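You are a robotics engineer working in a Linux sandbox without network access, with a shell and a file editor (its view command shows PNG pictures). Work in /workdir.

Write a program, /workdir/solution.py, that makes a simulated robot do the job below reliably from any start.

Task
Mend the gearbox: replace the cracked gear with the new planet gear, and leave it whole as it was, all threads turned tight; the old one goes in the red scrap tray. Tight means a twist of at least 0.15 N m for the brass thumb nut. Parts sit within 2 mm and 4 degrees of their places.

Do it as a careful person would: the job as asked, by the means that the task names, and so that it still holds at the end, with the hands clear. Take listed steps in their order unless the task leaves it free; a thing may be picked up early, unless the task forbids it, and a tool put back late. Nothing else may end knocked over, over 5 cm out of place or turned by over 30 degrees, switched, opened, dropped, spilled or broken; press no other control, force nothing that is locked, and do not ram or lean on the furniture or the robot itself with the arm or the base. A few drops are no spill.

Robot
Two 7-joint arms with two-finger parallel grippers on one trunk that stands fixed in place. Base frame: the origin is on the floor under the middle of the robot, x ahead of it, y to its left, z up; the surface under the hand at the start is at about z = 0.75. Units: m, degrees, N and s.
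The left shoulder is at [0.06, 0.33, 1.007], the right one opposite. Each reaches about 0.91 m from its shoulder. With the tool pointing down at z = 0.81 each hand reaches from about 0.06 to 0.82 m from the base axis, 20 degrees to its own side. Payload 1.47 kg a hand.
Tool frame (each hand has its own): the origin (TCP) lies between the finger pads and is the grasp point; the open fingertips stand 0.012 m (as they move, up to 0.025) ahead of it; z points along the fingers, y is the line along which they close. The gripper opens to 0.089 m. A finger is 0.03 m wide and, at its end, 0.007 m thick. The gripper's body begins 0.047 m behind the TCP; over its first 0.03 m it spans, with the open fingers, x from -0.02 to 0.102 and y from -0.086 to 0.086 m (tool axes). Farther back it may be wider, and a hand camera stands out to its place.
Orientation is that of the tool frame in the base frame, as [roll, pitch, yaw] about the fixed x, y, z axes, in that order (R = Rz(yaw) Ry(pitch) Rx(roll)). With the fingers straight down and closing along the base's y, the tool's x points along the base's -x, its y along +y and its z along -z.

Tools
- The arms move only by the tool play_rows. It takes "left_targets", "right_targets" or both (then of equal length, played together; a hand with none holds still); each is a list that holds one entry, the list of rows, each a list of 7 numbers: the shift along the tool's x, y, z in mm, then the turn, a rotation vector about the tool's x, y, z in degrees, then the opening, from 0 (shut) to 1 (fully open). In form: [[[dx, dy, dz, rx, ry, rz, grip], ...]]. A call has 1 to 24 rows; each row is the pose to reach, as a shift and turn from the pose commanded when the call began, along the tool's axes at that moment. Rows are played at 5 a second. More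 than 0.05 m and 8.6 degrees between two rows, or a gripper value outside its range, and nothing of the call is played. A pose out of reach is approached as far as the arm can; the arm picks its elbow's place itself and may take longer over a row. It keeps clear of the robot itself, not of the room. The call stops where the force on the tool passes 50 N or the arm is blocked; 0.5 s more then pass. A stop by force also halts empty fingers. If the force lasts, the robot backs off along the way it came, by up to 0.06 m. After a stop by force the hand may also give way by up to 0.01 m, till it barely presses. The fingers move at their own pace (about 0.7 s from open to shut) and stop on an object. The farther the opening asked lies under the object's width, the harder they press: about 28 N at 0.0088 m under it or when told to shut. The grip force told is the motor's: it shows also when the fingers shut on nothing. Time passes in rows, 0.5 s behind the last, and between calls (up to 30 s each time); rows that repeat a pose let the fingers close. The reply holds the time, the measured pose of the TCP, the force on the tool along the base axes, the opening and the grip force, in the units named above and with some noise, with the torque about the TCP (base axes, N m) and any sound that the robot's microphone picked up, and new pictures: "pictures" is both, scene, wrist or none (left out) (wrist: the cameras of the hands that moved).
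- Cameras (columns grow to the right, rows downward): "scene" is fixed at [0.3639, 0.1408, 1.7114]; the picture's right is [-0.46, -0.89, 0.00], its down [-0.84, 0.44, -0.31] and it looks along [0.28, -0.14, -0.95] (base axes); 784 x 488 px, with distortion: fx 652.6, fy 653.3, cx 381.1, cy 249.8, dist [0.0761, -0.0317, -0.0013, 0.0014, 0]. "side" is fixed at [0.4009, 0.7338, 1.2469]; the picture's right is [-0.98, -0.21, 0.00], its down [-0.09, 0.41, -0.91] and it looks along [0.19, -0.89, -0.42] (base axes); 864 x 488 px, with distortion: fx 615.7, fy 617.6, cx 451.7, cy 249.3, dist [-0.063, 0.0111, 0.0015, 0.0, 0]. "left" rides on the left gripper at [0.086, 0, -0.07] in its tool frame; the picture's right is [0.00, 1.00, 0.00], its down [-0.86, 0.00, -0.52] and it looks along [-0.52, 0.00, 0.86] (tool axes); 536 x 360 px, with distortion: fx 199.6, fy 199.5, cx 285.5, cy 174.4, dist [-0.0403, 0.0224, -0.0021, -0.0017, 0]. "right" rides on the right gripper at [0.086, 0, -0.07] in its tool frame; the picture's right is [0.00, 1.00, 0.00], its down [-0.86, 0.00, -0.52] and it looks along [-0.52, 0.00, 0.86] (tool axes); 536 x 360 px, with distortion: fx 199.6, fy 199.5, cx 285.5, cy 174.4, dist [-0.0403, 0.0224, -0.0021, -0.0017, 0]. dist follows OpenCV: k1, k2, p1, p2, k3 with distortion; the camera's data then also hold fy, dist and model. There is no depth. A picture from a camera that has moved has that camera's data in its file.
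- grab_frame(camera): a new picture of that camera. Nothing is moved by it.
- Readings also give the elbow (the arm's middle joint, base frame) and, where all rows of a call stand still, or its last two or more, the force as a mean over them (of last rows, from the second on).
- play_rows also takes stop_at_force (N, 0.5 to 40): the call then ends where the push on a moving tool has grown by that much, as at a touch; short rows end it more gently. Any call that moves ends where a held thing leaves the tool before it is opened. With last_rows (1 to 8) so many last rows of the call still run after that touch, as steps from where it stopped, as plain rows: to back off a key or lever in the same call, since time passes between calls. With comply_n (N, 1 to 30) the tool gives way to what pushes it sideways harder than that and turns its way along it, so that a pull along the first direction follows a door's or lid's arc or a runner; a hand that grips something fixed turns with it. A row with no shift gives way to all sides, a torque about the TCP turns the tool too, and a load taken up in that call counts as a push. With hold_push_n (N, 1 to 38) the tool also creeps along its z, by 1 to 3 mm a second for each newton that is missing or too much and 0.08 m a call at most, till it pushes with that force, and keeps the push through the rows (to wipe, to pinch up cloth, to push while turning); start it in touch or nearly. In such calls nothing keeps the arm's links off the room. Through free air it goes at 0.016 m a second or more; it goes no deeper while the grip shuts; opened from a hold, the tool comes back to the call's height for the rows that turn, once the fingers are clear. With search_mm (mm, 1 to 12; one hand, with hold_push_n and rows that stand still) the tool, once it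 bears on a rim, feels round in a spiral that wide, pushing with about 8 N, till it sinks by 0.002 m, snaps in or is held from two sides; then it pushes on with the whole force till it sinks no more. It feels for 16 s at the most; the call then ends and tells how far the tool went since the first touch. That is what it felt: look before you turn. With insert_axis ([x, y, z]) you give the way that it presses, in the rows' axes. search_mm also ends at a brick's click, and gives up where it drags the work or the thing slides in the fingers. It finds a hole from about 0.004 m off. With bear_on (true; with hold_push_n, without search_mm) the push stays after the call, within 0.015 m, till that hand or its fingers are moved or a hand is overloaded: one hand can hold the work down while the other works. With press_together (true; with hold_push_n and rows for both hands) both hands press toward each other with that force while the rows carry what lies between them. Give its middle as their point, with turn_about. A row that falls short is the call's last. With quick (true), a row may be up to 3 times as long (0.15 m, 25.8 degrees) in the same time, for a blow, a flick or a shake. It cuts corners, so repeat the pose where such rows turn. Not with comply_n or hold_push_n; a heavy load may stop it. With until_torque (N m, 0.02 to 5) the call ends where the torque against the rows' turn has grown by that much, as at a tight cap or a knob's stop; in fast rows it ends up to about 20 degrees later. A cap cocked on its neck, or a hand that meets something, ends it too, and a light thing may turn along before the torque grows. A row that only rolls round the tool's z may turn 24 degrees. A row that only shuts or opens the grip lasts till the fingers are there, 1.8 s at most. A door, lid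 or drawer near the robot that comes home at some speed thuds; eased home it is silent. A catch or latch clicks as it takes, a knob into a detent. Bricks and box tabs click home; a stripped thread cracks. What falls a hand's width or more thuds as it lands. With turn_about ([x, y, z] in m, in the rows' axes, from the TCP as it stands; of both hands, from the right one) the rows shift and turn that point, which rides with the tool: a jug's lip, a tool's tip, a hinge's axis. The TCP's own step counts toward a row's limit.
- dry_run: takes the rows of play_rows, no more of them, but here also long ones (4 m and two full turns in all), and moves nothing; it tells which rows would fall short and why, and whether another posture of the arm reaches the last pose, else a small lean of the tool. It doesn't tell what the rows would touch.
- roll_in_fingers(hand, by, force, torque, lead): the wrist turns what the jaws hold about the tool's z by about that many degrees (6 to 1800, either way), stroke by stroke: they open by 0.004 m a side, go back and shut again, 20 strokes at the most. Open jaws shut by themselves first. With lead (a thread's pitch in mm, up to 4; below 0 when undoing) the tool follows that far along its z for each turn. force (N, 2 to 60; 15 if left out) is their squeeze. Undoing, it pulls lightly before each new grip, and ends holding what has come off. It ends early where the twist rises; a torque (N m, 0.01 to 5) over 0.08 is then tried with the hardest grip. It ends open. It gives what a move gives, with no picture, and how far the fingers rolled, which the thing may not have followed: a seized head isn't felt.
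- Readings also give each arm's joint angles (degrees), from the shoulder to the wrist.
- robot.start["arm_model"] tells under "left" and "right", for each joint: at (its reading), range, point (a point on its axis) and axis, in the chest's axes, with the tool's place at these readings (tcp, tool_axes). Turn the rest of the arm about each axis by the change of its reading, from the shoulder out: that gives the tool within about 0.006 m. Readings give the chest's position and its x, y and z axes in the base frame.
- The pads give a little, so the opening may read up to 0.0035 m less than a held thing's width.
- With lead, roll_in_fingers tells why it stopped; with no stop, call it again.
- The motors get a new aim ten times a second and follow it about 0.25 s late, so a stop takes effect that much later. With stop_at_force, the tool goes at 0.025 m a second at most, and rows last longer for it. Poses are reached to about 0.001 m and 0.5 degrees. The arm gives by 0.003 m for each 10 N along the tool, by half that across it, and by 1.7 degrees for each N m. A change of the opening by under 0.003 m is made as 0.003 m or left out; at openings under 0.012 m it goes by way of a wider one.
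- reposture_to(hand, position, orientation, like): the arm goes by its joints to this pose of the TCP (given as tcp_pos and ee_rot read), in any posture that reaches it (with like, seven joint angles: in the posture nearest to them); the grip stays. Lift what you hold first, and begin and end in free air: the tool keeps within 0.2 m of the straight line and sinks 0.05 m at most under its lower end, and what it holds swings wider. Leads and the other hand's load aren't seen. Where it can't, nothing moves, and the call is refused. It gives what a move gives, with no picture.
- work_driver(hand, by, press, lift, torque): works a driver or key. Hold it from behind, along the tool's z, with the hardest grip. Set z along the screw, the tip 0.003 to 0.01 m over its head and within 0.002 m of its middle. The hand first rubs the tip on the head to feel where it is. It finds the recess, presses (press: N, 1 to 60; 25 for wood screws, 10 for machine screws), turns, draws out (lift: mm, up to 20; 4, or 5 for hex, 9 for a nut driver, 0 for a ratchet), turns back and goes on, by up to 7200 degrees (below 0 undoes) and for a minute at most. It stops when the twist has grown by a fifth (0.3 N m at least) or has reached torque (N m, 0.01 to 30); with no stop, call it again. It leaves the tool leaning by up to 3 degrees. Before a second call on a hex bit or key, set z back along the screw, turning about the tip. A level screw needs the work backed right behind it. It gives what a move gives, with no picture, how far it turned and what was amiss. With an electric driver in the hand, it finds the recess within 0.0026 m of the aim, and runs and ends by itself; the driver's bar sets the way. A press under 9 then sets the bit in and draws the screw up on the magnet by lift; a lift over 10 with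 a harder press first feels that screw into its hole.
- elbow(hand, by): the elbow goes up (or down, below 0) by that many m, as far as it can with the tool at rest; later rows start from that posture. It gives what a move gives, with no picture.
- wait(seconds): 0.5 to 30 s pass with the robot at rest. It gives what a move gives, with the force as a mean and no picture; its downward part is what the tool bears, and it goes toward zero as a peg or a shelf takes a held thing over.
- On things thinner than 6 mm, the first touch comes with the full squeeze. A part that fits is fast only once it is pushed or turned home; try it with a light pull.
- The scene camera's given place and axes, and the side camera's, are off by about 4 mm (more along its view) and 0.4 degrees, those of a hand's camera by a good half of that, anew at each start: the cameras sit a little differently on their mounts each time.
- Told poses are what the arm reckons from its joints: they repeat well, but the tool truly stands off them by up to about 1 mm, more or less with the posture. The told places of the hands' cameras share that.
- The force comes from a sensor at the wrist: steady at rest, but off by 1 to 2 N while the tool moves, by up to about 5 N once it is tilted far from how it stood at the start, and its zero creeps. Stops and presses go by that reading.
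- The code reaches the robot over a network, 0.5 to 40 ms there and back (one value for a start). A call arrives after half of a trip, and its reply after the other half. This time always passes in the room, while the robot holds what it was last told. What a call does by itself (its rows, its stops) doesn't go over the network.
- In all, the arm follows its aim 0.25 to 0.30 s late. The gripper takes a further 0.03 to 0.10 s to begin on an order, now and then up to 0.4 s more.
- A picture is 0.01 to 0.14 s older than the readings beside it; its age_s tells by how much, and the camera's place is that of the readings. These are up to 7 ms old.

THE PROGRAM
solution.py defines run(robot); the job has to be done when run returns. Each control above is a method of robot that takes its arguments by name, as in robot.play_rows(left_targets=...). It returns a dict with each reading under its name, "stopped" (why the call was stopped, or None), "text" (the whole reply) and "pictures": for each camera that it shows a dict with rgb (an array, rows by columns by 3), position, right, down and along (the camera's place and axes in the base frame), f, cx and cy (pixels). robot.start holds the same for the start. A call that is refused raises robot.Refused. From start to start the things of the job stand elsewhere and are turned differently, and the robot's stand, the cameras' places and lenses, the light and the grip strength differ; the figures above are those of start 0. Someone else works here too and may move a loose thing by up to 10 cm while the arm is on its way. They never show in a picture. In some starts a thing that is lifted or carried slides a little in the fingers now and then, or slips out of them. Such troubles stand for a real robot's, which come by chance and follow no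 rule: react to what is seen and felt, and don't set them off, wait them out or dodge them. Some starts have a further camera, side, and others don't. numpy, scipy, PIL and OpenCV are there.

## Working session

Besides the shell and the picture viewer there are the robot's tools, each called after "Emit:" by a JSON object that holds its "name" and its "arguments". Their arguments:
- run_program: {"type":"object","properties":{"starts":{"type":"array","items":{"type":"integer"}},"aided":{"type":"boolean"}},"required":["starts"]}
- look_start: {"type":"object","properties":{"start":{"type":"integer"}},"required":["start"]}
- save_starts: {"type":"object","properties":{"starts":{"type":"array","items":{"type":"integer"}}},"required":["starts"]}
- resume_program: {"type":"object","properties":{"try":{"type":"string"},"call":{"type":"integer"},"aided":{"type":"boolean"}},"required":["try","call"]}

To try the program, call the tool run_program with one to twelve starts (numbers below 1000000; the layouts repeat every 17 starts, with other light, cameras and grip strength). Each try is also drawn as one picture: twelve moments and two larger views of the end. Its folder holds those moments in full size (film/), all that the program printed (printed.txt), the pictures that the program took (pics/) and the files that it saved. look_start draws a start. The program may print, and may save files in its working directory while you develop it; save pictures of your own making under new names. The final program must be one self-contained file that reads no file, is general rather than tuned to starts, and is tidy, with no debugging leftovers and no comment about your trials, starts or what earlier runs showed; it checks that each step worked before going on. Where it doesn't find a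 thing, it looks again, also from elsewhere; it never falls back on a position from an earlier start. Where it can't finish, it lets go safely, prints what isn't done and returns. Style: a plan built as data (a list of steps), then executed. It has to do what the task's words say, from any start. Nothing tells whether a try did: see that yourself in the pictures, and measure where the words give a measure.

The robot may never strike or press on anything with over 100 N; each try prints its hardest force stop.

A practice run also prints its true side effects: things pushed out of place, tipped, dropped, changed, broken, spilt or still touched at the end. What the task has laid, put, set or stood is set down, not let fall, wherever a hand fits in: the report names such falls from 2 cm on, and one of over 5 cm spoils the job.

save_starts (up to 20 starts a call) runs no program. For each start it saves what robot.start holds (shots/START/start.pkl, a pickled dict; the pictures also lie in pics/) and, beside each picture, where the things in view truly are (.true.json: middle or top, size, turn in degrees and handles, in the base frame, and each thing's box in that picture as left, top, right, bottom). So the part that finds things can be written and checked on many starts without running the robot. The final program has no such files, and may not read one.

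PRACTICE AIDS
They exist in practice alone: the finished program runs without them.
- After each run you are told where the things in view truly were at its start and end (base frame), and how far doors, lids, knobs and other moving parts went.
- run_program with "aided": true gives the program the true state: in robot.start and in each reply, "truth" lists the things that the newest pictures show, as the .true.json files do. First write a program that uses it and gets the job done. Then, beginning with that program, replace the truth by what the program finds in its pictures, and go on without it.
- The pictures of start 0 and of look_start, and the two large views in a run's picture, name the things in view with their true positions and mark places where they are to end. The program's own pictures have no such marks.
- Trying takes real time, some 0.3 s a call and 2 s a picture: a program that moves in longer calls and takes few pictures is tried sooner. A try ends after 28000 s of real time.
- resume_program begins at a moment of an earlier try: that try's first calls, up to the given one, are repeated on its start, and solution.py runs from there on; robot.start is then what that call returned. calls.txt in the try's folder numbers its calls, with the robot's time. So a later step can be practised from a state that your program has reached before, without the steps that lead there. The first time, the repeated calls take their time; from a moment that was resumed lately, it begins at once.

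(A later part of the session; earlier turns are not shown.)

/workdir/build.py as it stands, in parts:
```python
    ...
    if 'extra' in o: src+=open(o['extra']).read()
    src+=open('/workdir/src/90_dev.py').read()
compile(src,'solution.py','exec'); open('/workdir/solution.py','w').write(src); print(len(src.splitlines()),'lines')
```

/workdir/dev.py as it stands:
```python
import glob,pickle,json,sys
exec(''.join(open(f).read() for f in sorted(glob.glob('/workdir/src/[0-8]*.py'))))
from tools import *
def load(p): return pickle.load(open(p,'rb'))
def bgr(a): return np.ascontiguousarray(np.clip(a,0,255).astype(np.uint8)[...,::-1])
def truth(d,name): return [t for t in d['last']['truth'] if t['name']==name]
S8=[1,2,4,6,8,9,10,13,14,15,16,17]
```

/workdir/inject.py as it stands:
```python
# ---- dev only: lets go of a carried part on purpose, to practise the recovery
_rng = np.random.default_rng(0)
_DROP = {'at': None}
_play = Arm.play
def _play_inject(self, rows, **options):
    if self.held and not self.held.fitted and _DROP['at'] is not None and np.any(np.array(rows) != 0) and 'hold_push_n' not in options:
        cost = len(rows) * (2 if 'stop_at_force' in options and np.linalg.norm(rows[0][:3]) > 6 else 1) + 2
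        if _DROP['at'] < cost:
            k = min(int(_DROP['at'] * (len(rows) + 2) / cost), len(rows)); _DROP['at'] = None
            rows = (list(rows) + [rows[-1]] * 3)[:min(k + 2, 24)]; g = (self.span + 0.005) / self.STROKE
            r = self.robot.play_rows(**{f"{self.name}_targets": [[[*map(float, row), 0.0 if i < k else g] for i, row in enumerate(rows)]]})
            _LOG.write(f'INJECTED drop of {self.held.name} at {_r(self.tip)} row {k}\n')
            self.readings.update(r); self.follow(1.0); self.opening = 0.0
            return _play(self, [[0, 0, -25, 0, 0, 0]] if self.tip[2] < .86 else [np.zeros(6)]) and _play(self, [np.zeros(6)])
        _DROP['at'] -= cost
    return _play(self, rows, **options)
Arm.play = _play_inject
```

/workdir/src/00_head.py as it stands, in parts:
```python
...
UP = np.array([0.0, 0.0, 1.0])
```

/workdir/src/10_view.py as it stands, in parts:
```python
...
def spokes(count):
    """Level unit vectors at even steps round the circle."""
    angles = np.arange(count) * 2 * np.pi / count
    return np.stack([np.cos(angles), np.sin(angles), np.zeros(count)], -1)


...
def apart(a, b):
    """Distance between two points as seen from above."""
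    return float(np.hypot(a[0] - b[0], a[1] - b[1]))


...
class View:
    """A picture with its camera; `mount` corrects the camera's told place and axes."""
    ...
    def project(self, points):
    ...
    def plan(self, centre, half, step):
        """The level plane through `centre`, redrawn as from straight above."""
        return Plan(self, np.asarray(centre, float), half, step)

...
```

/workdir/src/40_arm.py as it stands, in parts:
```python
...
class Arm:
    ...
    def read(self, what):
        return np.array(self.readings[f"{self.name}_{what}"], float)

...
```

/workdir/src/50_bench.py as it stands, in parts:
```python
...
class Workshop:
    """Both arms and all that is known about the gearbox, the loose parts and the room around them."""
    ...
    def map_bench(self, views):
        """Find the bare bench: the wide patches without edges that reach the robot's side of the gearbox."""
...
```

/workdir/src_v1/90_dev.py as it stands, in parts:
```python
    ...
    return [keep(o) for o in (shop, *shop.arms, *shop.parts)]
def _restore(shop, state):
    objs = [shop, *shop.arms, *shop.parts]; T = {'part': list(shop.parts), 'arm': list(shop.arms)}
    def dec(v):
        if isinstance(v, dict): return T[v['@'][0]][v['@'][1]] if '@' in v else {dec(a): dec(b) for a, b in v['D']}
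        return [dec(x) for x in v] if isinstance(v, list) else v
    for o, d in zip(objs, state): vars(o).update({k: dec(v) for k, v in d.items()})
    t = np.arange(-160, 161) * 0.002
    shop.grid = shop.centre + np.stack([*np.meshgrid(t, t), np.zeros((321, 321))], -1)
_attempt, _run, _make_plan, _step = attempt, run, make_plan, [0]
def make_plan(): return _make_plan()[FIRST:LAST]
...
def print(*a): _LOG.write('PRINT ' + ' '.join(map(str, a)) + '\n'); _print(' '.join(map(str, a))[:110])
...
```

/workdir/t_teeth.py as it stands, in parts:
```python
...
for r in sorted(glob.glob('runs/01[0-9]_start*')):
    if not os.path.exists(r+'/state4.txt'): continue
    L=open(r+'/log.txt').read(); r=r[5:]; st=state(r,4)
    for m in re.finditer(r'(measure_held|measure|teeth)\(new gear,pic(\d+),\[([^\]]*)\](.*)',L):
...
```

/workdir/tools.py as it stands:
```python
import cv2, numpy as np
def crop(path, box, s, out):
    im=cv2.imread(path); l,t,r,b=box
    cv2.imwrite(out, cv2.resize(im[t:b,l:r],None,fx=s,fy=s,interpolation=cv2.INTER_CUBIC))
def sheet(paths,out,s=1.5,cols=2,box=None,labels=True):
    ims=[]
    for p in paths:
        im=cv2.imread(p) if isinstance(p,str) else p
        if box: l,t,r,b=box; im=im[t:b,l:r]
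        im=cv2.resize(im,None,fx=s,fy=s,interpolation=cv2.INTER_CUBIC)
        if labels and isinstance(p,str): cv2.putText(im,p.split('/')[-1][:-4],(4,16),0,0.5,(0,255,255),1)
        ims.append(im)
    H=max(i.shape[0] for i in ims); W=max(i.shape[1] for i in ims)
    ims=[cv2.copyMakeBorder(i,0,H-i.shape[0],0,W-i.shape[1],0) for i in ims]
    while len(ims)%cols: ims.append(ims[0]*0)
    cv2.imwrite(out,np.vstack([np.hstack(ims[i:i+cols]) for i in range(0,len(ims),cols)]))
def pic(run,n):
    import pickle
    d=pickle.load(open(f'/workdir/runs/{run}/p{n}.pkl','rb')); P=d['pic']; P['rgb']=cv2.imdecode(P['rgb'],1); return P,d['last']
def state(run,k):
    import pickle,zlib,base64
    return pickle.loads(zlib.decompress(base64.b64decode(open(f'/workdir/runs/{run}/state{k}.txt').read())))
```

Emit:
{"name": "run_program", "arguments": {"starts": [0,1,3,5,6,7,9,10,11,13,14,16], "aided": true}}

```text
start 0: the program ran to its end; ended at 581 s after 397 calls; force stops 0; side effects: gb nut is still touched; picture: runs/013_start0/film.png
truly, at the start (base frame, m): sun gear middle [0.586, 0.03, 0.811], turned -90.0 degrees; planet gear middle [0.616, 0.03, 0.811], turned 10.0 degrees; planet gear middle [0.583, 0.2, 0.762], turned 28.0 degrees; planet gear middle [0.571, 0.004, 0.811], turned -110.0 degrees; ring gear middle [0.586, 0.03, 0.811], turned -90.0 degrees; gearbox cover middle [0.586, 0.03, 0.826], turned -90.0 degrees; brass thumb nut middle [0.616, 0.03, 0.837], turned -90.0 degrees; brass thumb nut middle [0.571, 0.056, 0.837], turned -90.0 degrees; brass thumb nut middle [0.571, 0.004, 0.837], turned -90.0 degrees; cracked gear middle [0.571, 0.056, 0.811], turned 130.0 degrees; scrap top [0.693, -0.154, 0.756], turned 91.0 degrees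; nozzle case middle [0.471, 0.365, 0.773], turned -90.0 degrees; glue stick middle [0.561, 0.365, 0.793], turned -90.0 degrees; grease pot middle [0.471, 0.445, 0.771], turned -90.0 degrees; cleaner bottle middle [0.561, 0.445, 0.8], turned -90.0 degrees; red scrap tray middle [0.693, -0.154, 0.763], turned 91.0 degrees
truly, at the end (base frame, m): sun gear middle [0.586, 0.03, 0.811], turned -81.0 degrees; planet gear middle [0.616, 0.03, 0.811], turned 7.0 degrees; planet gear middle [0.583, 0.2, 0.762], turned 28.0 degrees; planet gear middle [0.571, 0.004, 0.811], turned -114.0 degrees; ring gear middle [0.587, 0.031, 0.811], turned -92.0 degrees; gearbox cover middle [0.586, 0.03, 0.826], turned -90.0 degrees; brass thumb nut middle [0.603, 0.062, 0.809], turned 75.0 degrees; brass thumb nut middle [0.571, 0.057, 0.842], turned -63.0 degrees; brass thumb nut middle [0.525, -0.014, 0.759], turned -92.0 degrees; cracked gear middle [0.571, 0.056, 0.811], turned 121.0 degrees; scrap top [0.693, -0.154, 0.756], turned 91.0 degrees; red scrap tray middle [0.693, -0.154, 0.763], turned 91.0 degrees; gearbox leaflet middle [0.863, -0.001, 0.885], turned -90.0 degrees; glue stick middle [0.561, 0.365, 0.793], turned -90.0 degrees; nozzle case middle [0.471, 0.365, 0.773], turned -90.0 degrees; cleaner bottle middle [0.561, 0.445, 0.8], turned -90.0 degrees
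trying again: the cover sticks
trying again: the fingers did not get hold of the cracked gear
trying again: the fingers did not get hold of the cracked gear
trying again: the fingers did not get hold of the cracked gear
trying again: the fingers did not get hold of the cracked gear
stopped: the fingers did not get hold of the cracked gear; not done: put the cracked gear in the tray, fit the
t=581 calls=397 right elbow min -0.3939

start 1: the program ran to its end; ended at 474 s after 330 calls; force stops 0; side effects: none; picture: runs/013_start1/film.png
truly, at the start (base frame, m): sun gear middle [0.586, 0.08, 0.811], turned -90.0 degrees; planet gear middle [0.616, 0.08, 0.811], turned 10.0 degrees; planet gear middle [0.497, 0.144, 0.762], turned 4.0 degrees; planet gear middle [0.571, 0.054, 0.811], turned -110.0 degrees; ring gear middle [0.586, 0.08, 0.811], turned -90.0 degrees; gearbox cover middle [0.586, 0.08, 0.826], turned -90.0 degrees; brass thumb nut middle [0.616, 0.08, 0.837], turned -90.0 degrees; brass thumb nut middle [0.571, 0.106, 0.837], turned -90.0 degrees; brass thumb nut middle [0.571, 0.054, 0.837], turned -90.0 degrees; cracked gear middle [0.571, 0.106, 0.811], turned 130.0 degrees; scrap top [0.699, -0.052, 0.756], turned 94.0 degrees; nozzle case middle [0.471, 0.415, 0.773], turned -90.0 degrees; glue stick middle [0.561, 0.415, 0.793], turned -90.0 degrees; grease pot middle [0.471, 0.495, 0.771], turned -90.0 degrees; cleaner bottle middle [0.561, 0.495, 0.8], turned -90.0 degrees; red scrap tray middle [0.699, -0.052, 0.763], turned 94.0 degrees
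truly, at the end (base frame, m): sun gear middle [0.586, 0.08, 0.811], turned -90.0 degrees; planet gear middle [0.616, 0.08, 0.811], turned 10.0 degrees; planet gear middle [0.497, 0.144, 0.762], turned 4.0 degrees; planet gear middle [0.571, 0.054, 0.811], turned -110.0 degrees; ring gear middle [0.586, 0.08, 0.811], turned -90.0 degrees; gearbox cover middle [0.586, 0.08, 0.826], turned -90.0 degrees; brass thumb nut middle [0.634, 0.15, 0.759], turned 3.0 degrees; brass thumb nut middle [0.571, 0.106, 0.842], turned -84.0 degrees; brass thumb nut middle [0.496, 0.026, 0.759], turned -53.0 degrees; cracked gear middle [0.571, 0.106, 0.811], turned 130.0 degrees; scrap top [0.699, -0.052, 0.756], turned 94.0 degrees; red scrap tray middle [0.699, -0.052, 0.763], turned 94.0 degrees; gearbox leaflet middle [0.879, 0.094, 0.885], turned -87.0 degrees; glue stick middle [0.561, 0.415, 0.793], turned -90.0 degrees; nozzle case middle [0.471, 0.415, 0.773], turned -90.0 degrees; cleaner bottle middle [0.561, 0.495, 0.8], turned -90.0 degrees
trying again: the cover sticks
trying again: the fingers did not get hold of the cracked gear
trying again: the fingers did not get hold of the cracked gear
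trying again: the fingers did not get hold of the cracked gear
trying again: the fingers did not get hold of the cracked gear
stopped: the fingers did not get hold of the cracked gear; not done: put the cracked gear in the tray, fit the
t=474 calls=330 right elbow min -0.3687

start 3: the program ran to its end; ended at 489 s after 328 calls; force stops 0; side effects: gb planet old was dropped, not set down; picture: runs/013_start3/film.png
truly, at the start (base frame, m): sun gear middle [0.586, 0.08, 0.811], turned -90.0 degrees; planet gear middle [0.616, 0.08, 0.811], turned 10.0 degrees; planet gear middle [0.619, 0.171, 0.762], turned -43.0 degrees; planet gear middle [0.571, 0.054, 0.811], turned -110.0 degrees; ring gear middle [0.586, 0.08, 0.811], turned -90.0 degrees; gearbox cover middle [0.586, 0.08, 0.826], turned -90.0 degrees; brass thumb nut middle [0.616, 0.08, 0.837], turned -90.0 degrees; brass thumb nut middle [0.571, 0.106, 0.837], turned -90.0 degrees; brass thumb nut middle [0.571, 0.054, 0.837], turned -90.0 degrees; cracked gear middle [0.571, 0.106, 0.811], turned 130.0 degrees; scrap top [0.56, -0.076, 0.756], turned 144.0 degrees; red scrap tray middle [0.56, -0.076, 0.763], turned 144.0 degrees; nozzle case middle [0.471, 0.415, 0.773], turned -90.0 degrees; glue stick middle [0.561, 0.415, 0.793], turned -90.0 degrees; grease pot middle [0.471, 0.495, 0.771], turned -90.0 degrees; cleaner bottle middle [0.561, 0.495, 0.8], turned -90.0 degrees
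truly, at the end (base frame, m): sun gear middle [0.586, 0.08, 0.811], turned -90.0 degrees; planet gear middle [0.616, 0.08, 0.811], turned 10.0 degrees; planet gear middle [0.635, 0.163, 0.762], turned -166.0 degrees; planet gear middle [0.571, 0.054, 0.811], turned -110.0 degrees; ring gear middle [0.586, 0.08, 0.811], turned -90.0 degrees; gearbox cover middle [0.571, 0.163, 0.794], turned -87.0 degrees; brass thumb nut middle [0.672, 0.165, 0.764], turned -66.0 degrees; brass thumb nut middle [0.496, 0.144, 0.759], turned -90.0 degrees; brass thumb nut middle [0.517, 0.028, 0.759], turned -84.0 degrees; cracked gear middle [0.605, 0.242, 0.766], turned -68.0 degrees; scrap top [0.56, -0.076, 0.756], turned 144.0 degrees; glue stick middle [0.561, 0.415, 0.793], turned -90.0 degrees; nozzle case middle [0.471, 0.415, 0.773], turned -90.0 degrees; red scrap tray middle [0.56, -0.076, 0.763], turned 144.0 degrees; gearbox leaflet middle [0.826, -0.005, 0.885], turned -90.0 degrees; cleaner bottle middle [0.561, 0.495, 0.8], turned -90.0 degrees
the gearbox is mended
t=489 calls=328 right elbow min -0.3662

start 5: the program ran to its end; ended at 391 s after 257 calls; force stops 0; side effects: none; picture: runs/013_start5/film.png
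truly, at the start (base frame, m): sun gear middle [0.586, 0.08, 0.811], turned -90.0 degrees; planet gear middle [0.616, 0.08, 0.811], turned 10.0 degrees; planet gear middle [0.674, 0.017, 0.762], turned -97.0 degrees; planet gear middle [0.571, 0.054, 0.811], turned -110.0 degrees; ring gear middle [0.586, 0.08, 0.811], turned -90.0 degrees; gearbox cover middle [0.586, 0.08, 0.826], turned -90.0 degrees; brass thumb nut middle [0.616, 0.08, 0.837], turned -90.0 degrees; brass thumb nut middle [0.571, 0.106, 0.837], turned -90.0 degrees; brass thumb nut middle [0.571, 0.054, 0.837], turned -90.0 degrees; cracked gear middle [0.571, 0.106, 0.811], turned 130.0 degrees; scrap top [0.633, -0.088, 0.756], turned -41.0 degrees; red scrap tray middle [0.633, -0.088, 0.763], turned -41.0 degrees; nozzle case middle [0.471, 0.415, 0.773], turned -90.0 degrees; glue stick middle [0.561, 0.415, 0.793], turned -90.0 degrees; grease pot middle [0.471, 0.495, 0.771], turned -90.0 degrees; cleaner bottle middle [0.561, 0.495, 0.8], turned -90.0 degrees
truly, at the end (base frame, m): sun gear middle [0.586, 0.08, 0.811], turned -90.0 degrees; planet gear middle [0.616, 0.08, 0.811], turned 10.0 degrees; planet gear middle [0.674, 0.017, 0.762], turned -97.0 degrees; planet gear middle [0.571, 0.054, 0.811], turned -110.0 degrees; ring gear middle [0.586, 0.08, 0.811], turned -90.0 degrees; gearbox cover middle [0.586, 0.08, 0.826], turned -90.0 degrees; brass thumb nut middle [0.608, 0.081, 0.84], turned -139.0 degrees; brass thumb nut middle [0.552, 0.115, 0.837], turned -86.0 degrees; brass thumb nut middle [0.519, 0.032, 0.759], turned -85.0 degrees; cracked gear middle [0.571, 0.106, 0.811], turned 130.0 degrees; scrap top [0.633, -0.088, 0.756], turned -41.0 degrees; red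 scrap tray middle [0.633, -0.088, 0.763], turned -41.0 degrees; gearbox leaflet middle [0.83, 0.013, 0.885], turned -95.0 degrees; glue stick middle [0.561, 0.415, 0.793], turned -90.0 degrees
trying again: the fingers did not get hold of the cover
trying again: the fingers did not get hold of the cover
trying again: the fingers did not get hold of the cover
trying again: the fingers did not get hold of the cover
stopped: the fingers did not get hold of the cover; not done: take off the cover, find the cracked gear, put t
t=391 calls=257 right elbow min -0.371

start 6: the program ran to its end; ended at 583 s after 369 calls; force stops 0; side effects: gb planet old was dropped, not set down; picture: runs/013_start6/film.png
truly, at the start (base frame, m): sun gear middle [0.586, 0.08, 0.811], turned -90.0 degrees; planet gear middle [0.616, 0.08, 0.811], turned 10.0 degrees; planet gear middle [0.551, -0.126, 0.762], turned 149.0 degrees; planet gear middle [0.571, 0.054, 0.811], turned -110.0 degrees; ring gear middle [0.586, 0.08, 0.811], turned -90.0 degrees; gearbox cover middle [0.586, 0.08, 0.826], turned -90.0 degrees; brass thumb nut middle [0.616, 0.08, 0.837], turned -90.0 degrees; brass thumb nut middle [0.571, 0.106, 0.837], turned -90.0 degrees; brass thumb nut middle [0.571, 0.054, 0.837], turned -90.0 degrees; cracked gear middle [0.571, 0.106, 0.811], turned 130.0 degrees; scrap top [0.69, 0.083, 0.756], turned 80.0 degrees; nozzle case middle [0.471, 0.415, 0.773], turned -90.0 degrees; glue stick middle [0.561, 0.415, 0.793], turned -90.0 degrees; red scrap tray middle [0.69, 0.083, 0.763], turned 80.0 degrees; grease pot middle [0.471, 0.495, 0.771], turned -90.0 degrees; cleaner bottle middle [0.561, 0.495, 0.8], turned -90.0 degrees
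truly, at the end (base frame, m): 
the gearbox is mended
t=583 calls=369 right elbow min -0.3169

start 7: the program ran to its end; ended at 374 s after 250 calls; force stops 0; side effects: none; picture: runs/013_start7/film.png
truly, at the start (base frame, m): sun gear middle [0.636, 0.03, 0.811], turned -90.0 degrees; planet gear middle [0.666, 0.03, 0.811], turned 10.0 degrees; planet gear middle [0.749, -0.088, 0.762], turned -171.0 degrees; planet gear middle [0.621, 0.004, 0.811], turned -110.0 degrees; ring gear middle [0.636, 0.03, 0.811], turned -90.0 degrees; gearbox cover middle [0.636, 0.03, 0.826], turned -90.0 degrees; brass thumb nut middle [0.666, 0.03, 0.837], turned -90.0 degrees; brass thumb nut middle [0.621, 0.056, 0.837], turned -90.0 degrees; brass thumb nut middle [0.621, 0.004, 0.837], turned -90.0 degrees; cracked gear middle [0.621, 0.056, 0.811], turned 130.0 degrees; scrap top [0.62, -0.134, 0.756], turned 148.0 degrees; nozzle case middle [0.521, 0.365, 0.773], turned -90.0 degrees; glue stick middle [0.611, 0.365, 0.793], turned -90.0 degrees; grease pot middle [0.521, 0.445, 0.771], turned -90.0 degrees; red scrap tray middle [0.62, -0.134, 0.763], turned 148.0 degrees; cleaner bottle middle [0.611, 0.445, 0.8], turned -90.0 degrees
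truly, at the end (base frame, m): sun gear middle [0.636, 0.03, 0.811], turned -90.0 degrees; planet gear middle [0.666, 0.03, 0.811], turned 10.0 degrees; planet gear middle [0.749, -0.088, 0.762], turned -171.0 degrees; planet gear middle [0.621, 0.004, 0.811], turned -110.0 degrees; ring gear middle [0.636, 0.03, 0.811], turned -90.0 degrees; gearbox cover middle [0.636, 0.03, 0.826], turned -90.0 degrees; brass thumb nut middle [0.666, 0.03, 0.842], turned -61.0 degrees; brass thumb nut middle [0.621, 0.056, 0.842], turned -64.0 degrees; brass thumb nut middle [0.621, 0.004, 0.842], turned -66.0 degrees; cracked gear middle [0.621, 0.056, 0.811], turned 130.0 degrees; scrap top [0.62, -0.134, 0.756], turned 148.0 degrees; red scrap tray middle [0.62, -0.134, 0.763], turned 148.0 degrees; gearbox leaflet middle [0.907, 0.069, 0.885], turned -86.0 degrees; glue stick middle [0.611, 0.365, 0.793], turned -90.0 degrees; cleaner bottle middle [0.611, 0.445, 0.8], turned -90.0 degrees; grease pot middle [0.521, 0.445, 0.771], turned -90.0 degrees
trying again: the fingers did not get hold of the cover
trying again: the fingers did not get hold of the cover
trying again: the fingers did not get hold of the cover
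trying again: the fingers did not get hold of the cover
stopped: the fingers did not get hold of the cover; not done: take off the cover, find the cracked gear, put t
t=374 calls=250 right elbow min -0.407

start 9: the program ran to its end; ended at 566 s after 397 calls; force stops 0; side effects: none; picture: runs/013_start9/film.png
truly, at the start (base frame, m): sun gear middle [0.586, 0.08, 0.811], turned -90.0 degrees; planet gear middle [0.616, 0.08, 0.811], turned 10.0 degrees; planet gear middle [0.581, 0.179, 0.762], turned -20.0 degrees; planet gear middle [0.571, 0.054, 0.811], turned -110.0 degrees; ring gear middle [0.586, 0.08, 0.811], turned -90.0 degrees; gearbox cover middle [0.586, 0.08, 0.826], turned -90.0 degrees; brass thumb nut middle [0.616, 0.08, 0.837], turned -90.0 degrees; brass thumb nut middle [0.571, 0.106, 0.837], turned -90.0 degrees; brass thumb nut middle [0.571, 0.054, 0.837], turned -90.0 degrees; cracked gear middle [0.571, 0.106, 0.811], turned 130.0 degrees; scrap top [0.506, -0.053, 0.756], turned 55.0 degrees; nozzle case middle [0.471, 0.415, 0.773], turned -90.0 degrees; glue stick middle [0.561, 0.415, 0.793], turned -90.0 degrees; grease pot middle [0.471, 0.495, 0.771], turned -90.0 degrees; red scrap tray middle [0.506, -0.053, 0.763], turned 55.0 degrees; cleaner bottle middle [0.561, 0.495, 0.8], turned -90.0 degrees
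truly, at the end (base frame, m): sun gear middle [0.586, 0.08, 0.811], turned -90.0 degrees; planet gear middle [0.616, 0.08, 0.811], turned 10.0 degrees; planet gear middle [0.581, 0.179, 0.762], turned -20.0 degrees; planet gear middle [0.571, 0.054, 0.811], turned -110.0 degrees; ring gear middle [0.586, 0.08, 0.811], turned -90.0 degrees; gearbox cover middle [0.586, 0.08, 0.826], turned -90.0 degrees; brass thumb nut middle [0.641, 0.099, 0.764], turned 134.0 degrees; brass thumb nut middle [0.571, 0.106, 0.842], turned -84.0 degrees; brass thumb nut middle [0.498, 0.094, 0.759], turned -133.0 degrees; cracked gear middle [0.571, 0.106, 0.811], turned 130.0 degrees; scrap top [0.506, -0.053, 0.756], turned 55.0 degrees; red scrap tray middle [0.506, -0.053, 0.763], turned 55.0 degrees; gearbox leaflet middle [0.826, 0.116, 0.885], turned -94.0 degrees; glue stick middle [0.561, 0.415, 0.793], turned -90.0 degrees; nozzle case middle [0.471, 0.415, 0.773], turned -90.0 degrees; cleaner bottle middle [0.561, 0.495, 0.8], turned -90.0 degrees
trying again: the cover sticks
trying again: the fingers did not get hold of the cracked gear
trying again: the fingers did not get hold of the cracked gear
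trying again: the fingers did not get hold of the cracked gear
trying again: the fingers did not get hold of the cracked gear
stopped: the fingers did not get hold of the cracked gear; not done: put the cracked gear in the tray, fit the
t=566 calls=397 right elbow min -0.356

start 10: the program ran to its end; ended at 380 s after 249 calls; force stops 0; side effects: none; picture: runs/013_start10/film.png
truly, at the start (base frame, m): sun gear middle [0.586, 0.03, 0.811], turned -90.0 degrees; planet gear middle [0.616, 0.03, 0.811], turned 10.0 degrees; planet gear middle [0.516, -0.05, 0.762], turned 154.0 degrees; planet gear middle [0.571, 0.004, 0.811], turned -110.0 degrees; ring gear middle [0.586, 0.03, 0.811], turned -90.0 degrees; gearbox cover middle [0.586, 0.03, 0.826], turned -90.0 degrees; brass thumb nut middle [0.616, 0.03, 0.837], turned -90.0 degrees; brass thumb nut middle [0.571, 0.056, 0.837], turned -90.0 degrees; brass thumb nut middle [0.571, 0.004, 0.837], turned -90.0 degrees; cracked gear middle [0.571, 0.056, 0.811], turned 130.0 degrees; scrap top [0.695, 0.026, 0.756], turned 145.0 degrees; nozzle case middle [0.471, 0.365, 0.773], turned -90.0 degrees; glue stick middle [0.561, 0.365, 0.793], turned -90.0 degrees; grease pot middle [0.471, 0.445, 0.771], turned -90.0 degrees; cleaner bottle middle [0.561, 0.445, 0.8], turned -90.0 degrees; red scrap tray middle [0.695, 0.026, 0.763], turned 145.0 degrees
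truly, at the end (base frame, m): sun gear middle [0.586, 0.03, 0.811], turned -90.0 degrees; planet gear middle [0.616, 0.03, 0.811], turned 10.0 degrees; planet gear middle [0.516, -0.05, 0.762], turned 154.0 degrees; planet gear middle [0.571, 0.004, 0.811], turned -110.0 degrees; ring gear middle [0.586, 0.03, 0.811], turned -90.0 degrees; gearbox cover middle [0.586, 0.03, 0.826], turned -90.0 degrees; brass thumb nut middle [0.616, 0.03, 0.842], turned -61.0 degrees; brass thumb nut middle [0.479, 0.093, 0.759], turned -57.0 degrees; brass thumb nut middle [0.568, -0.007, 0.838], turned -57.0 degrees; cracked gear middle [0.571, 0.056, 0.811], turned 130.0 degrees; scrap top [0.695, 0.026, 0.756], turned 145.0 degrees; red scrap tray middle [0.695, 0.026, 0.763], turned 145.0 degrees; gearbox leaflet middle [0.878, 0.002, 0.885], turned -90.0 degrees; glue stick middle [0.561, 0.365, 0.793], turned -90.0 degrees; cleaner bottle middle [0.561, 0.445, 0.8], turned -90.0 degrees
trying again: the fingers did not get hold of the cover
trying again: the fingers did not get hold of the cover
trying again: the fingers did not get hold of the cover
trying again: the fingers did not get hold of the cover
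stopped: the fingers did not get hold of the cover; not done: take off the cover, find the cracked gear, put t
t=380 calls=249 right elbow min -0.386

start 11: the program ran to its end; ended at 552 s after 395 calls; force stops 0; side effects: none; picture: runs/013_start11/film.png
truly, at the start (base frame, m): sun gear middle [0.586, 0.08, 0.811], turned -90.0 degrees; planet gear middle [0.616, 0.08, 0.811], turned 10.0 degrees; planet gear middle [0.652, 0.148, 0.762], turned -86.0 degrees; planet gear middle [0.571, 0.054, 0.811], turned -110.0 degrees; ring gear middle [0.586, 0.08, 0.811], turned -90.0 degrees; gearbox cover middle [0.586, 0.08, 0.826], turned -90.0 degrees; brass thumb nut middle [0.616, 0.08, 0.837], turned -90.0 degrees; brass thumb nut middle [0.571, 0.106, 0.837], turned -90.0 degrees; brass thumb nut middle [0.571, 0.054, 0.837], turned -90.0 degrees; cracked gear middle [0.571, 0.106, 0.811], turned 130.0 degrees; scrap top [0.716, -0.09, 0.756], turned -90.0 degrees; nozzle case middle [0.471, 0.415, 0.773], turned -90.0 degrees; glue stick middle [0.561, 0.415, 0.793], turned -90.0 degrees; grease pot middle [0.471, 0.495, 0.771], turned -90.0 degrees; cleaner bottle middle [0.561, 0.495, 0.8], turned -90.0 degrees
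truly, at the end (base frame, m): sun gear middle [0.586, 0.08, 0.811], turned -90.0 degrees; planet gear middle [0.616, 0.08, 0.811], turned 10.0 degrees; planet gear middle [0.728, 0.152, 0.762], turned -94.0 degrees; planet gear middle [0.571, 0.054, 0.811], turned -110.0 degrees; ring gear middle [0.586, 0.08, 0.811], turned -90.0 degrees; gearbox cover middle [0.586, 0.08, 0.826], turned -90.0 degrees; brass thumb nut middle [0.555, 0.203, 0.764], turned 10.0 degrees; brass thumb nut middle [0.571, 0.106, 0.842], turned -73.0 degrees; brass thumb nut middle [0.571, 0.054, 0.842], turned -61.0 degrees; cracked gear middle [0.571, 0.106, 0.811], turned 130.0 degrees; scrap top [0.716, -0.09, 0.756], turned -90.0 degrees; red scrap tray middle [0.716, -0.09, 0.763], turned -90.0 degrees; gearbox leaflet middle [0.88, 0.138, 0.885], turned -89.0 degrees; glue stick middle [0.561, 0.415, 0.793], turned -90.0 degrees; nozzle case middle [0.471, 0.415, 0.773], turned -90.0 degrees; cleaner bottle middle [0.561, 0.495, 0.8], turned -90.0 degrees
trying again: the cover sticks
trying again: the fingers did not get hold of the cracked gear
trying again: the fingers did not get hold of the cracked gear
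trying again: the fingers did not get hold of the cracked gear
trying again: the fingers did not get hold of the cracked gear
stopped: the fingers did not get hold of the cracked gear; not done: put the cracked gear in the tray, fit the
t=552 calls=395 right elbow min -0.3438

start 13: the program ran to its end; ended at 41 s after 28 calls; force stops 0; side effects: none; picture: runs/013_start13/film.png
truly, at the start (base frame, m): sun gear middle [0.586, -0.02, 0.811], turned -90.0 degrees; planet gear middle [0.616, -0.02, 0.811], turned 10.0 degrees; planet gear middle [0.426, -0.091, 0.76], turned 101.0 degrees; planet gear middle [0.571, -0.046, 0.811], turned -110.0 degrees; ring gear middle [0.586, -0.02, 0.811], turned -90.0 degrees; gearbox cover middle [0.586, -0.02, 0.826], turned -90.0 degrees; brass thumb nut middle [0.616, -0.02, 0.837], turned -90.0 degrees; brass thumb nut middle [0.571, 0.006, 0.837], turned -90.0 degrees; brass thumb nut middle [0.571, -0.046, 0.837], turned -90.0 degrees; cracked gear middle [0.571, 0.006, 0.811], turned 130.0 degrees; scrap top [0.543, 0.101, 0.756], turned -17.0 degrees; nozzle case middle [0.471, 0.315, 0.773], turned -90.0 degrees; glue stick middle [0.561, 0.315, 0.793], turned -90.0 degrees; red scrap tray middle [0.543, 0.101, 0.763], turned -17.0 degrees; grease pot middle [0.471, 0.395, 0.771], turned -90.0 degrees; cleaner bottle middle [0.561, 0.395, 0.8], turned -90.0 degrees
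truly, at the end (base frame, m): sun gear middle [0.586, -0.02, 0.811], turned -90.0 degrees; planet gear middle [0.616, -0.02, 0.811], turned 10.0 degrees; planet gear middle [0.426, -0.091, 0.76], turned 101.0 degrees; planet gear middle [0.571, -0.046, 0.811], turned -110.0 degrees; ring gear middle [0.586, -0.02, 0.811], turned -90.0 degrees; gearbox cover middle [0.586, -0.02, 0.826], turned -90.0 degrees; brass thumb nut middle [0.616, -0.02, 0.837], turned -90.0 degrees; brass thumb nut middle [0.571, 0.006, 0.837], turned -90.0 degrees; brass thumb nut middle [0.571, -0.046, 0.837], turned -90.0 degrees; cracked gear middle [0.571, 0.006, 0.811], turned 130.0 degrees; scrap top [0.543, 0.101, 0.756], turned -17.0 degrees; gearbox leaflet middle [0.855, -0.002, 0.885], turned -81.0 degrees; red scrap tray middle [0.543, 0.101, 0.763], turned -17.0 degrees; glue stick middle [0.561, 0.315, 0.793], turned -90.0 degrees; nozzle case middle [0.471, 0.315, 0.773], turned -90.0 degrees
stopped: there is no room to put the cover down; not done: find the tray, the new gear and room to work, take 
t=40 calls=28 right elbow min -0.447

start 14: the program ran to its end; ended at 371 s after 248 calls; force stops 0; side effects: none; picture: runs/013_start14/film.png
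truly, at the start (base frame, m): sun gear middle [0.686, 0.08, 0.811], turned -90.0 degrees; planet gear middle [0.716, 0.08, 0.811], turned 10.0 degrees; planet gear middle [0.641, 0.215, 0.762], turned 39.0 degrees; planet gear middle [0.671, 0.054, 0.811], turned -110.0 degrees; ring gear middle [0.686, 0.08, 0.811], turned -90.0 degrees; gearbox cover middle [0.686, 0.08, 0.826], turned -90.0 degrees; brass thumb nut middle [0.716, 0.08, 0.837], turned -90.0 degrees; brass thumb nut middle [0.671, 0.106, 0.837], turned -90.0 degrees; brass thumb nut middle [0.671, 0.054, 0.837], turned -90.0 degrees; cracked gear middle [0.671, 0.106, 0.811], turned 130.0 degrees; scrap top [0.683, -0.119, 0.756], turned 150.0 degrees; nozzle case middle [0.571, 0.415, 0.773], turned -90.0 degrees; glue stick middle [0.661, 0.415, 0.793], turned -90.0 degrees; grease pot middle [0.571, 0.495, 0.771], turned -90.0 degrees; cleaner bottle middle [0.661, 0.495, 0.8], turned -90.0 degrees
truly, at the end (base frame, m): sun gear middle [0.686, 0.08, 0.811], turned -90.0 degrees; planet gear middle [0.716, 0.08, 0.811], turned 10.0 degrees; planet gear middle [0.641, 0.215, 0.762], turned 39.0 degrees; planet gear middle [0.671, 0.054, 0.811], turned -110.0 degrees; ring gear middle [0.686, 0.08, 0.811], turned -90.0 degrees; gearbox cover middle [0.686, 0.08, 0.826], turned -90.0 degrees; brass thumb nut middle [0.716, 0.08, 0.842], turned -79.0 degrees; brass thumb nut middle [0.671, 0.106, 0.842], turned -80.0 degrees; brass thumb nut middle [0.671, 0.054, 0.842], turned -84.0 degrees; cracked gear middle [0.671, 0.106, 0.811], turned 130.0 degrees; scrap top [0.683, -0.119, 0.756], turned 150.0 degrees; red scrap tray middle [0.683, -0.119, 0.763], turned 150.0 degrees; gearbox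 leaflet middle [0.949, -0.011, 0.885], turned -93.0 degrees; glue stick middle [0.661, 0.415, 0.793], turned -90.0 degrees; nozzle case middle [0.571, 0.415, 0.773], turned -90.0 degrees; cleaner bottle middle [0.661, 0.495, 0.8], turned -90.0 degrees
trying again: the fingers did not get hold of the cover
trying again: the fingers did not get hold of the cover
trying again: the fingers did not get hold of the cover
trying again: the fingers did not get hold of the cover
stopped: the fingers did not get hold of the cover; not done: take off the cover, find the cracked gear, put t
t=371 calls=248 right elbow min -0.3571

start 16: the program ran to its end; ended at 355 s after 231 calls; force stops 0; side effects: gb nut is still touched; picture: runs/013_start16/film.png
truly, at the start (base frame, m): sun gear middle [0.586, 0.08, 0.811], turned -90.0 degrees; planet gear middle [0.616, 0.08, 0.811], turned 10.0 degrees; planet gear middle [0.534, -0.052, 0.762], turned -134.0 degrees; planet gear middle [0.571, 0.054, 0.811], turned -110.0 degrees; ring gear middle [0.586, 0.08, 0.811], turned -90.0 degrees; gearbox cover middle [0.586, 0.08, 0.826], turned -90.0 degrees; brass thumb nut middle [0.616, 0.08, 0.837], turned -90.0 degrees; brass thumb nut middle [0.571, 0.106, 0.837], turned -90.0 degrees; brass thumb nut middle [0.571, 0.054, 0.837], turned -90.0 degrees; cracked gear middle [0.571, 0.106, 0.811], turned 130.0 degrees; scrap top [0.636, -0.097, 0.756], turned -8.0 degrees; nozzle case middle [0.471, 0.415, 0.773], turned -90.0 degrees
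truly, at the end (base frame, m): sun gear middle [0.586, 0.08, 0.811], turned -90.0 degrees; planet gear middle [0.616, 0.08, 0.811], turned 10.0 degrees; planet gear middle [0.534, -0.052, 0.762], turned -134.0 degrees; planet gear middle [0.571, 0.054, 0.811], turned -110.0 degrees; ring gear middle [0.586, 0.08, 0.811], turned -90.0 degrees; gearbox cover middle [0.586, 0.08, 0.826], turned -90.0 degrees; brass thumb nut middle [0.624, 0.192, 0.759], turned -77.0 degrees; brass thumb nut middle [0.496, 0.137, 0.759], turned -93.0 degrees; brass thumb nut middle [0.472, 0.038, 0.764], turned 60.0 degrees; cracked gear middle [0.571, 0.106, 0.811], turned 130.0 degrees; scrap top [0.636, -0.097, 0.756], turned -8.0 degrees; red scrap tray middle [0.636, -0.097, 0.763], turned -8.0 degrees; gearbox leaflet middle [0.854, 0.071, 0.885], turned -86.0 degrees; glue stick middle [0.561, 0.415, 0.793], turned -90.0 degrees
trying again: something was in the way of the left hand
trying again: something was in the way of the left hand
trying again: something was in the way of the left hand
trying again: something was in the way of the left hand
stopped: something was in the way of the left hand; not done: take off nut 3, take off the cover, find the cra
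t=355 calls=231 right elbow min -0.377
```

```bash
cd /workdir && cat > surveys.py <<'E'
from dev import *
import re,glob,os
def surveys(pat='01[3-9]'):
    out=[]
    for r in sorted(glob.glob(f'runs/{pat}_start*')):
        if not os.path.exists(r+'/state4.txt'): continue
        L=open(r+'/log.txt').read(); r=r[5:]
        for m in re.finditer(r'SURVEY the (.*)',L):
            name,ns,c,yaw,tilt,cov=m.group(1).split(' | '); st=state(r,4)
            inj=re.findall(r'INJECTED drop of .* at \[(.*?)\]',L[:m.start()])
            out.append(dict(run=r,name=name,ns=eval(ns),c=np.array(eval(c)),yaw=float(yaw),tilt=float(tilt),cover=cov=='True',mount=st[1]['mount'],centre=st[0]['centre'],turn=st[0]['turn'],inj=np.array(inj[-1].split(),float)/1000))
    return out
if __name__=='__main__':
    ims=[]
    for i,s in enumerate(surveys()):
        print(i,s['run'][4:],s['name'],f"from r{apart(s['inj'],s['centre'])*1000:.0f} z{s['inj'][2]:.3f} -> r{apart(s['c'],s['centre'])*1000:.0f} z{s['c'][2]} tilt {s['tilt']:.0f}")
        if s['tilt']>3:
            for n in s['ns'][::2]:
                P,l=pic(s['run'],n); v=View(P,s['mount']); u,w=v.project(s['c']).round().astype(int); h=75 if 'cover' in s['name'] else 36
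                im=cv2.copyMakeBorder(bgr(P['rgb']),99,99,99,99,0)[w+99-h:w+99+h,u+99-h:u+99+h]; im=cv2.resize(im,(200,200),interpolation=cv2.INTER_CUBIC)
                cv2.putText(im,str(i),(4,16),0,0.5,(0,255,255),1); ims.append(im)
    sheet(ims,'v/a.png',s=1,cols=6)
E
python3 surveys.py
```

```text
0 start0 first nut from r29 z0.853 -> r33 z0.811 tilt 35
1 start0 second nut from r30 z0.841 -> r30 z0.842 tilt 0
2 start0 third nut from r30 z0.859 -> r75 z0.759 tilt 0
3 start0 first nut from r30 z0.859 -> r32 z0.811 tilt 39
4 start0 second nut from r30 z0.859 -> r30 z0.842 tilt 0
5 start0 first nut from r30 z0.859 -> r36 z0.811 tilt 38
6 start0 second nut from r30 z0.859 -> r30 z0.842 tilt 0
7 start0 first nut from r30 z0.859 -> r36 z0.811 tilt 37
8 start0 second nut from r30 z0.859 -> r30 z0.842 tilt 0
9 start0 first nut from r30 z0.859 -> r36 z0.81 tilt 21
10 start0 second nut from r30 z0.859 -> r30 z0.842 tilt 0
11 start1 first nut from r29 z0.853 -> r84 z0.759 tilt 180
12 start1 second nut from r30 z0.854 -> r30 z0.842 tilt 0
13 start1 third nut from r31 z0.858 -> r105 z0.759 tilt 0
14 start1 second nut from r31 z0.858 -> r30 z0.842 tilt 0
15 start1 second nut from r31 z0.858 -> r30 z0.842 tilt 0
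16 start1 second nut from r31 z0.858 -> r30 z0.842 tilt 0
17 start1 second nut from r31 z0.858 -> r30 z0.842 tilt 0
18 start10 first nut from r30 z0.841 -> r29 z0.842 tilt 0
19 start10 second nut from r31 z0.858 -> r124 z0.759 tilt 0
20 start10 third nut from r31 z0.841 -> r42 z0.838 tilt 4
21 start11 first nut from r30 z0.854 -> r127 z0.764 tilt 90
22 start11 second nut from r30 z0.841 -> r30 z0.842 tilt 0
23 start11 third nut from r30 z0.841 -> r30 z0.842 tilt 0
24 start11 second nut from r30 z0.841 -> r30 z0.842 tilt 0
25 start11 third nut from r30 z0.841 -> r30 z0.842 tilt 0
26 start11 second nut from r30 z0.841 -> r30 z0.842 tilt 0
27 start11 third nut from r30 z0.841 -> r30 z0.842 tilt 0
28 start11 second nut from r30 z0.841 -> r30 z0.842 tilt 0
29 start11 third nut from r30 z0.841 -> r30 z0.842 tilt 0
30 start11 second nut from r30 z0.841 -> r30 z0.842 tilt 0
31 start11 third nut from r30 z0.841 -> r30 z0.842 tilt 0
32 start14 first nut from r30 z0.842 -> r31 z0.842 tilt 0
33 start14 second nut from r30 z0.841 -> r30 z0.842 tilt 0
34 start14 third nut from r30 z0.842 -> r30 z0.842 tilt 0
35 start16 first nut from r30 z0.854 -> r118 z0.759 tilt 0
36 start16 second nut from r30 z0.854 -> r106 z0.759 tilt 0
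37 start3 first nut from r30 z0.854 -> r122 z0.764 tilt 90
38 start3 second nut from r31 z0.854 -> r110 z0.759 tilt 0
39 start3 third nut from r30 z0.841 -> r85 z0.759 tilt 0
40 start3 cracked gear from r27 z0.851 -> r164 z0.766 tilt 134
41 start3 new gear from r86 z0.852 -> r97 z0.762 tilt 0
42 start3 cover from r104 z0.845 -> r85 z0.794 tilt 44
43 start5 first nut from r30 z0.841 -> r26 z0.843 tilt 3
44 start5 second nut from r30 z0.859 -> r48 z0.837 tilt 2
45 start5 third nut from r29 z0.860 -> r84 z0.759 tilt 0
46 start7 first nut from r30 z0.854 -> r31 z0.842 tilt 0
47 start7 second nut from r30 z0.842 -> r30 z0.842 tilt 0
48 start7 third nut from r30 z0.858 -> r30 z0.842 tilt 0
49 start9 first nut from r30 z0.854 -> r58 z0.764 tilt 90
50 start9 second nut from r30 z0.841 -> r30 z0.842 tilt 0
51 start9 third nut from r32 z0.858 -> r89 z0.759 tilt 180
52 start9 first nut from r32 z0.858 -> r58 z0.764 tilt 90
53 start9 second nut from r32 z0.858 -> r30 z0.842 tilt 0
54 start9 first nut from r32 z0.858 -> r58 z0.764 tilt 90
55 start9 second nut from r32 z0.858 -> r30 z0.842 tilt 0
56 start9 first nut from r32 z0.858 -> r58 z0.764 tilt 90
57 start9 second nut from r32 z0.858 -> r30 z0.842 tilt 0
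58 start9 first nut from r32 z0.858 -> r58 z0.764 tilt 90
59 start9 second nut from r32 z0.858 -> r30 z0.842 tilt 0
```

View /workdir/v/a.png

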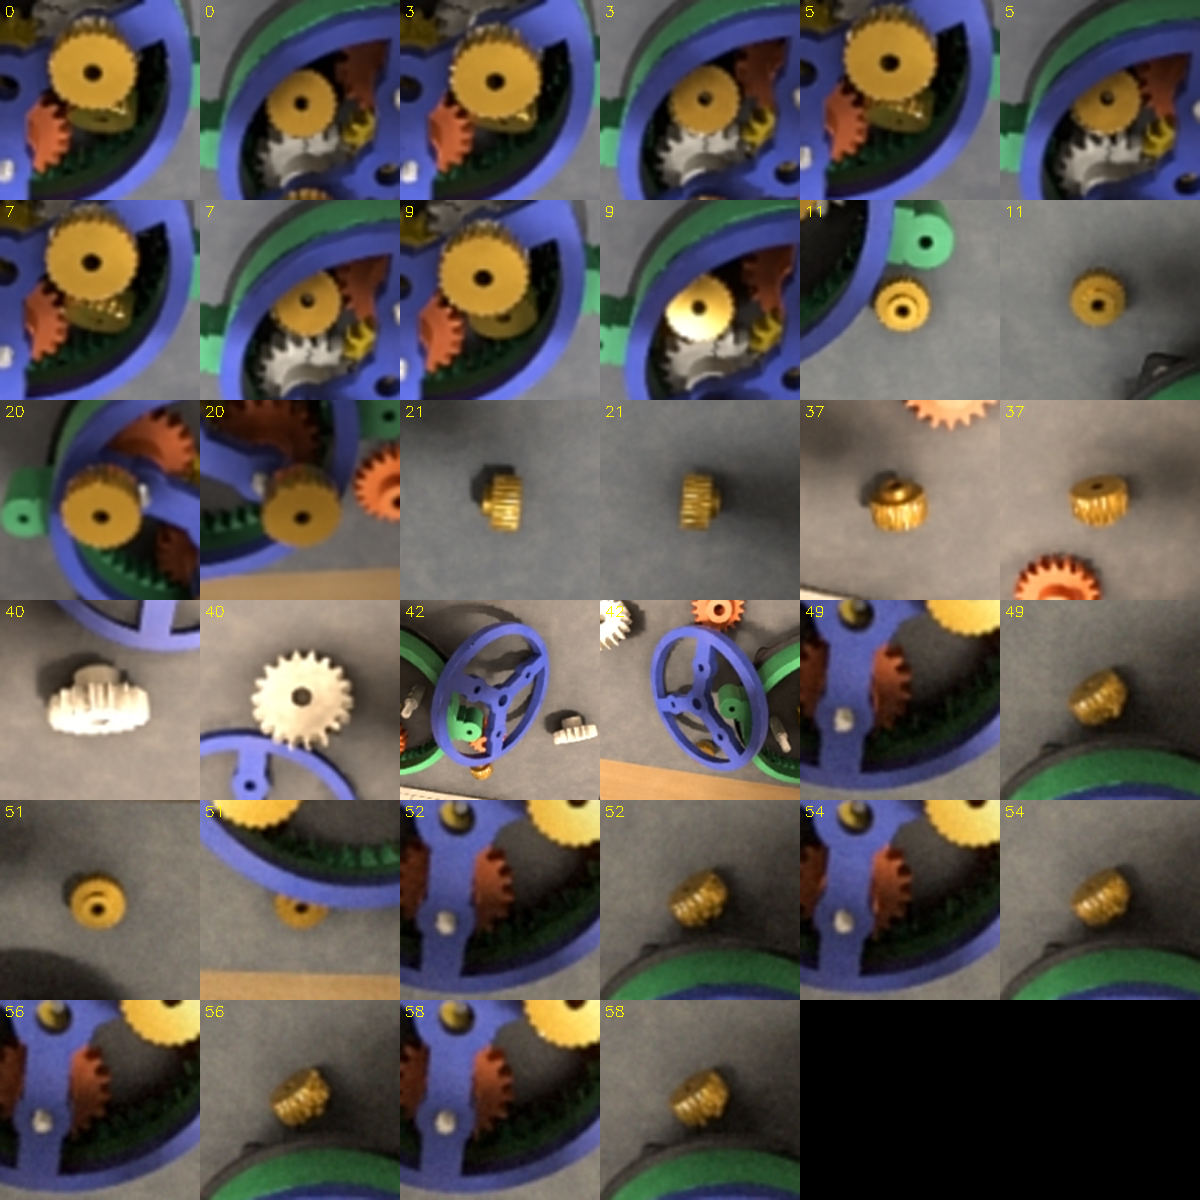

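```bash
cd /workdir
cat > t_room.py <<'E'
from dev import *
import re
r=sys.argv[1]
class R: start={}
def mk(run,k):
    P,l=pic(run,sorted(int(f.split('/p')[-1][:-4]) for f in glob.glob(f'runs/{run}/p*.pkl'))[1]); R.start=l
    shop=Workshop(R); src=open('src/90_dev.py').read(); i=src.index('def _restore'); exec(src[i:src.index('_attempt, _run')],globals()); _restore(shop,state(run,k)); return shop
if __name__=='__main__':
    shop=mk(r,3); L=open(f'runs/{r}/log.txt').read(); L=L[L.index('STEP 3'):]
    ns=re.findall(r'#(\d+) .*pictures=wrist',L.split('STEP 4')[0]); views=[View(pic(r,n)[0],shop.main.mount) for n in ns]
    shop.map_bench(views); print(ns,shop.main.name)
    im=bgr(views[0].plan(shop.centre,.32,.002).rgb); b=im.copy(); b[shop.bare]=(0,200,0)
    for p in shop.clutter: cv2.circle(b,tuple(((p-shop.grid[0,0])[:2]/.002).astype(int).tolist()),1,(0,0,255),-1)
    sheet([im,b],'v/a.png',s=1.5)
E
python3 t_room.py 013_start13; python3 - <<'E'
import cv2,glob
im=cv2.imread('/workdir/start0/pics/000_side.png'); import json
from dev import *
d=load('shots/0/start.pkl'); v=View(d['pictures']['side']); c=np.array([.586,.03,.752]); u,w=v.project(c+UP*.04).astype(int)
im=cv2.resize(bgr(d['pictures']['side']['rgb'])[w-60:w+60,u-80:u+80],None,fx=4,fy=4,interpolation=cv2.INTER_CUBIC)
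for r,z in((.06,.049),(.06,.041),(.03,0)):
    for p in v.project(c+UP*z+r*spokes(40)): cv2.circle(im,tuple(((p-[u-80,w-60]+.5)*4).astype(int).tolist()),1,(0,255,255),-1)
a=cv2.imread('v/a.png'); sheet([a,im],'v/a.png',s=1,cols=1)
E
```

```text
['24', '26', '28'] left
```

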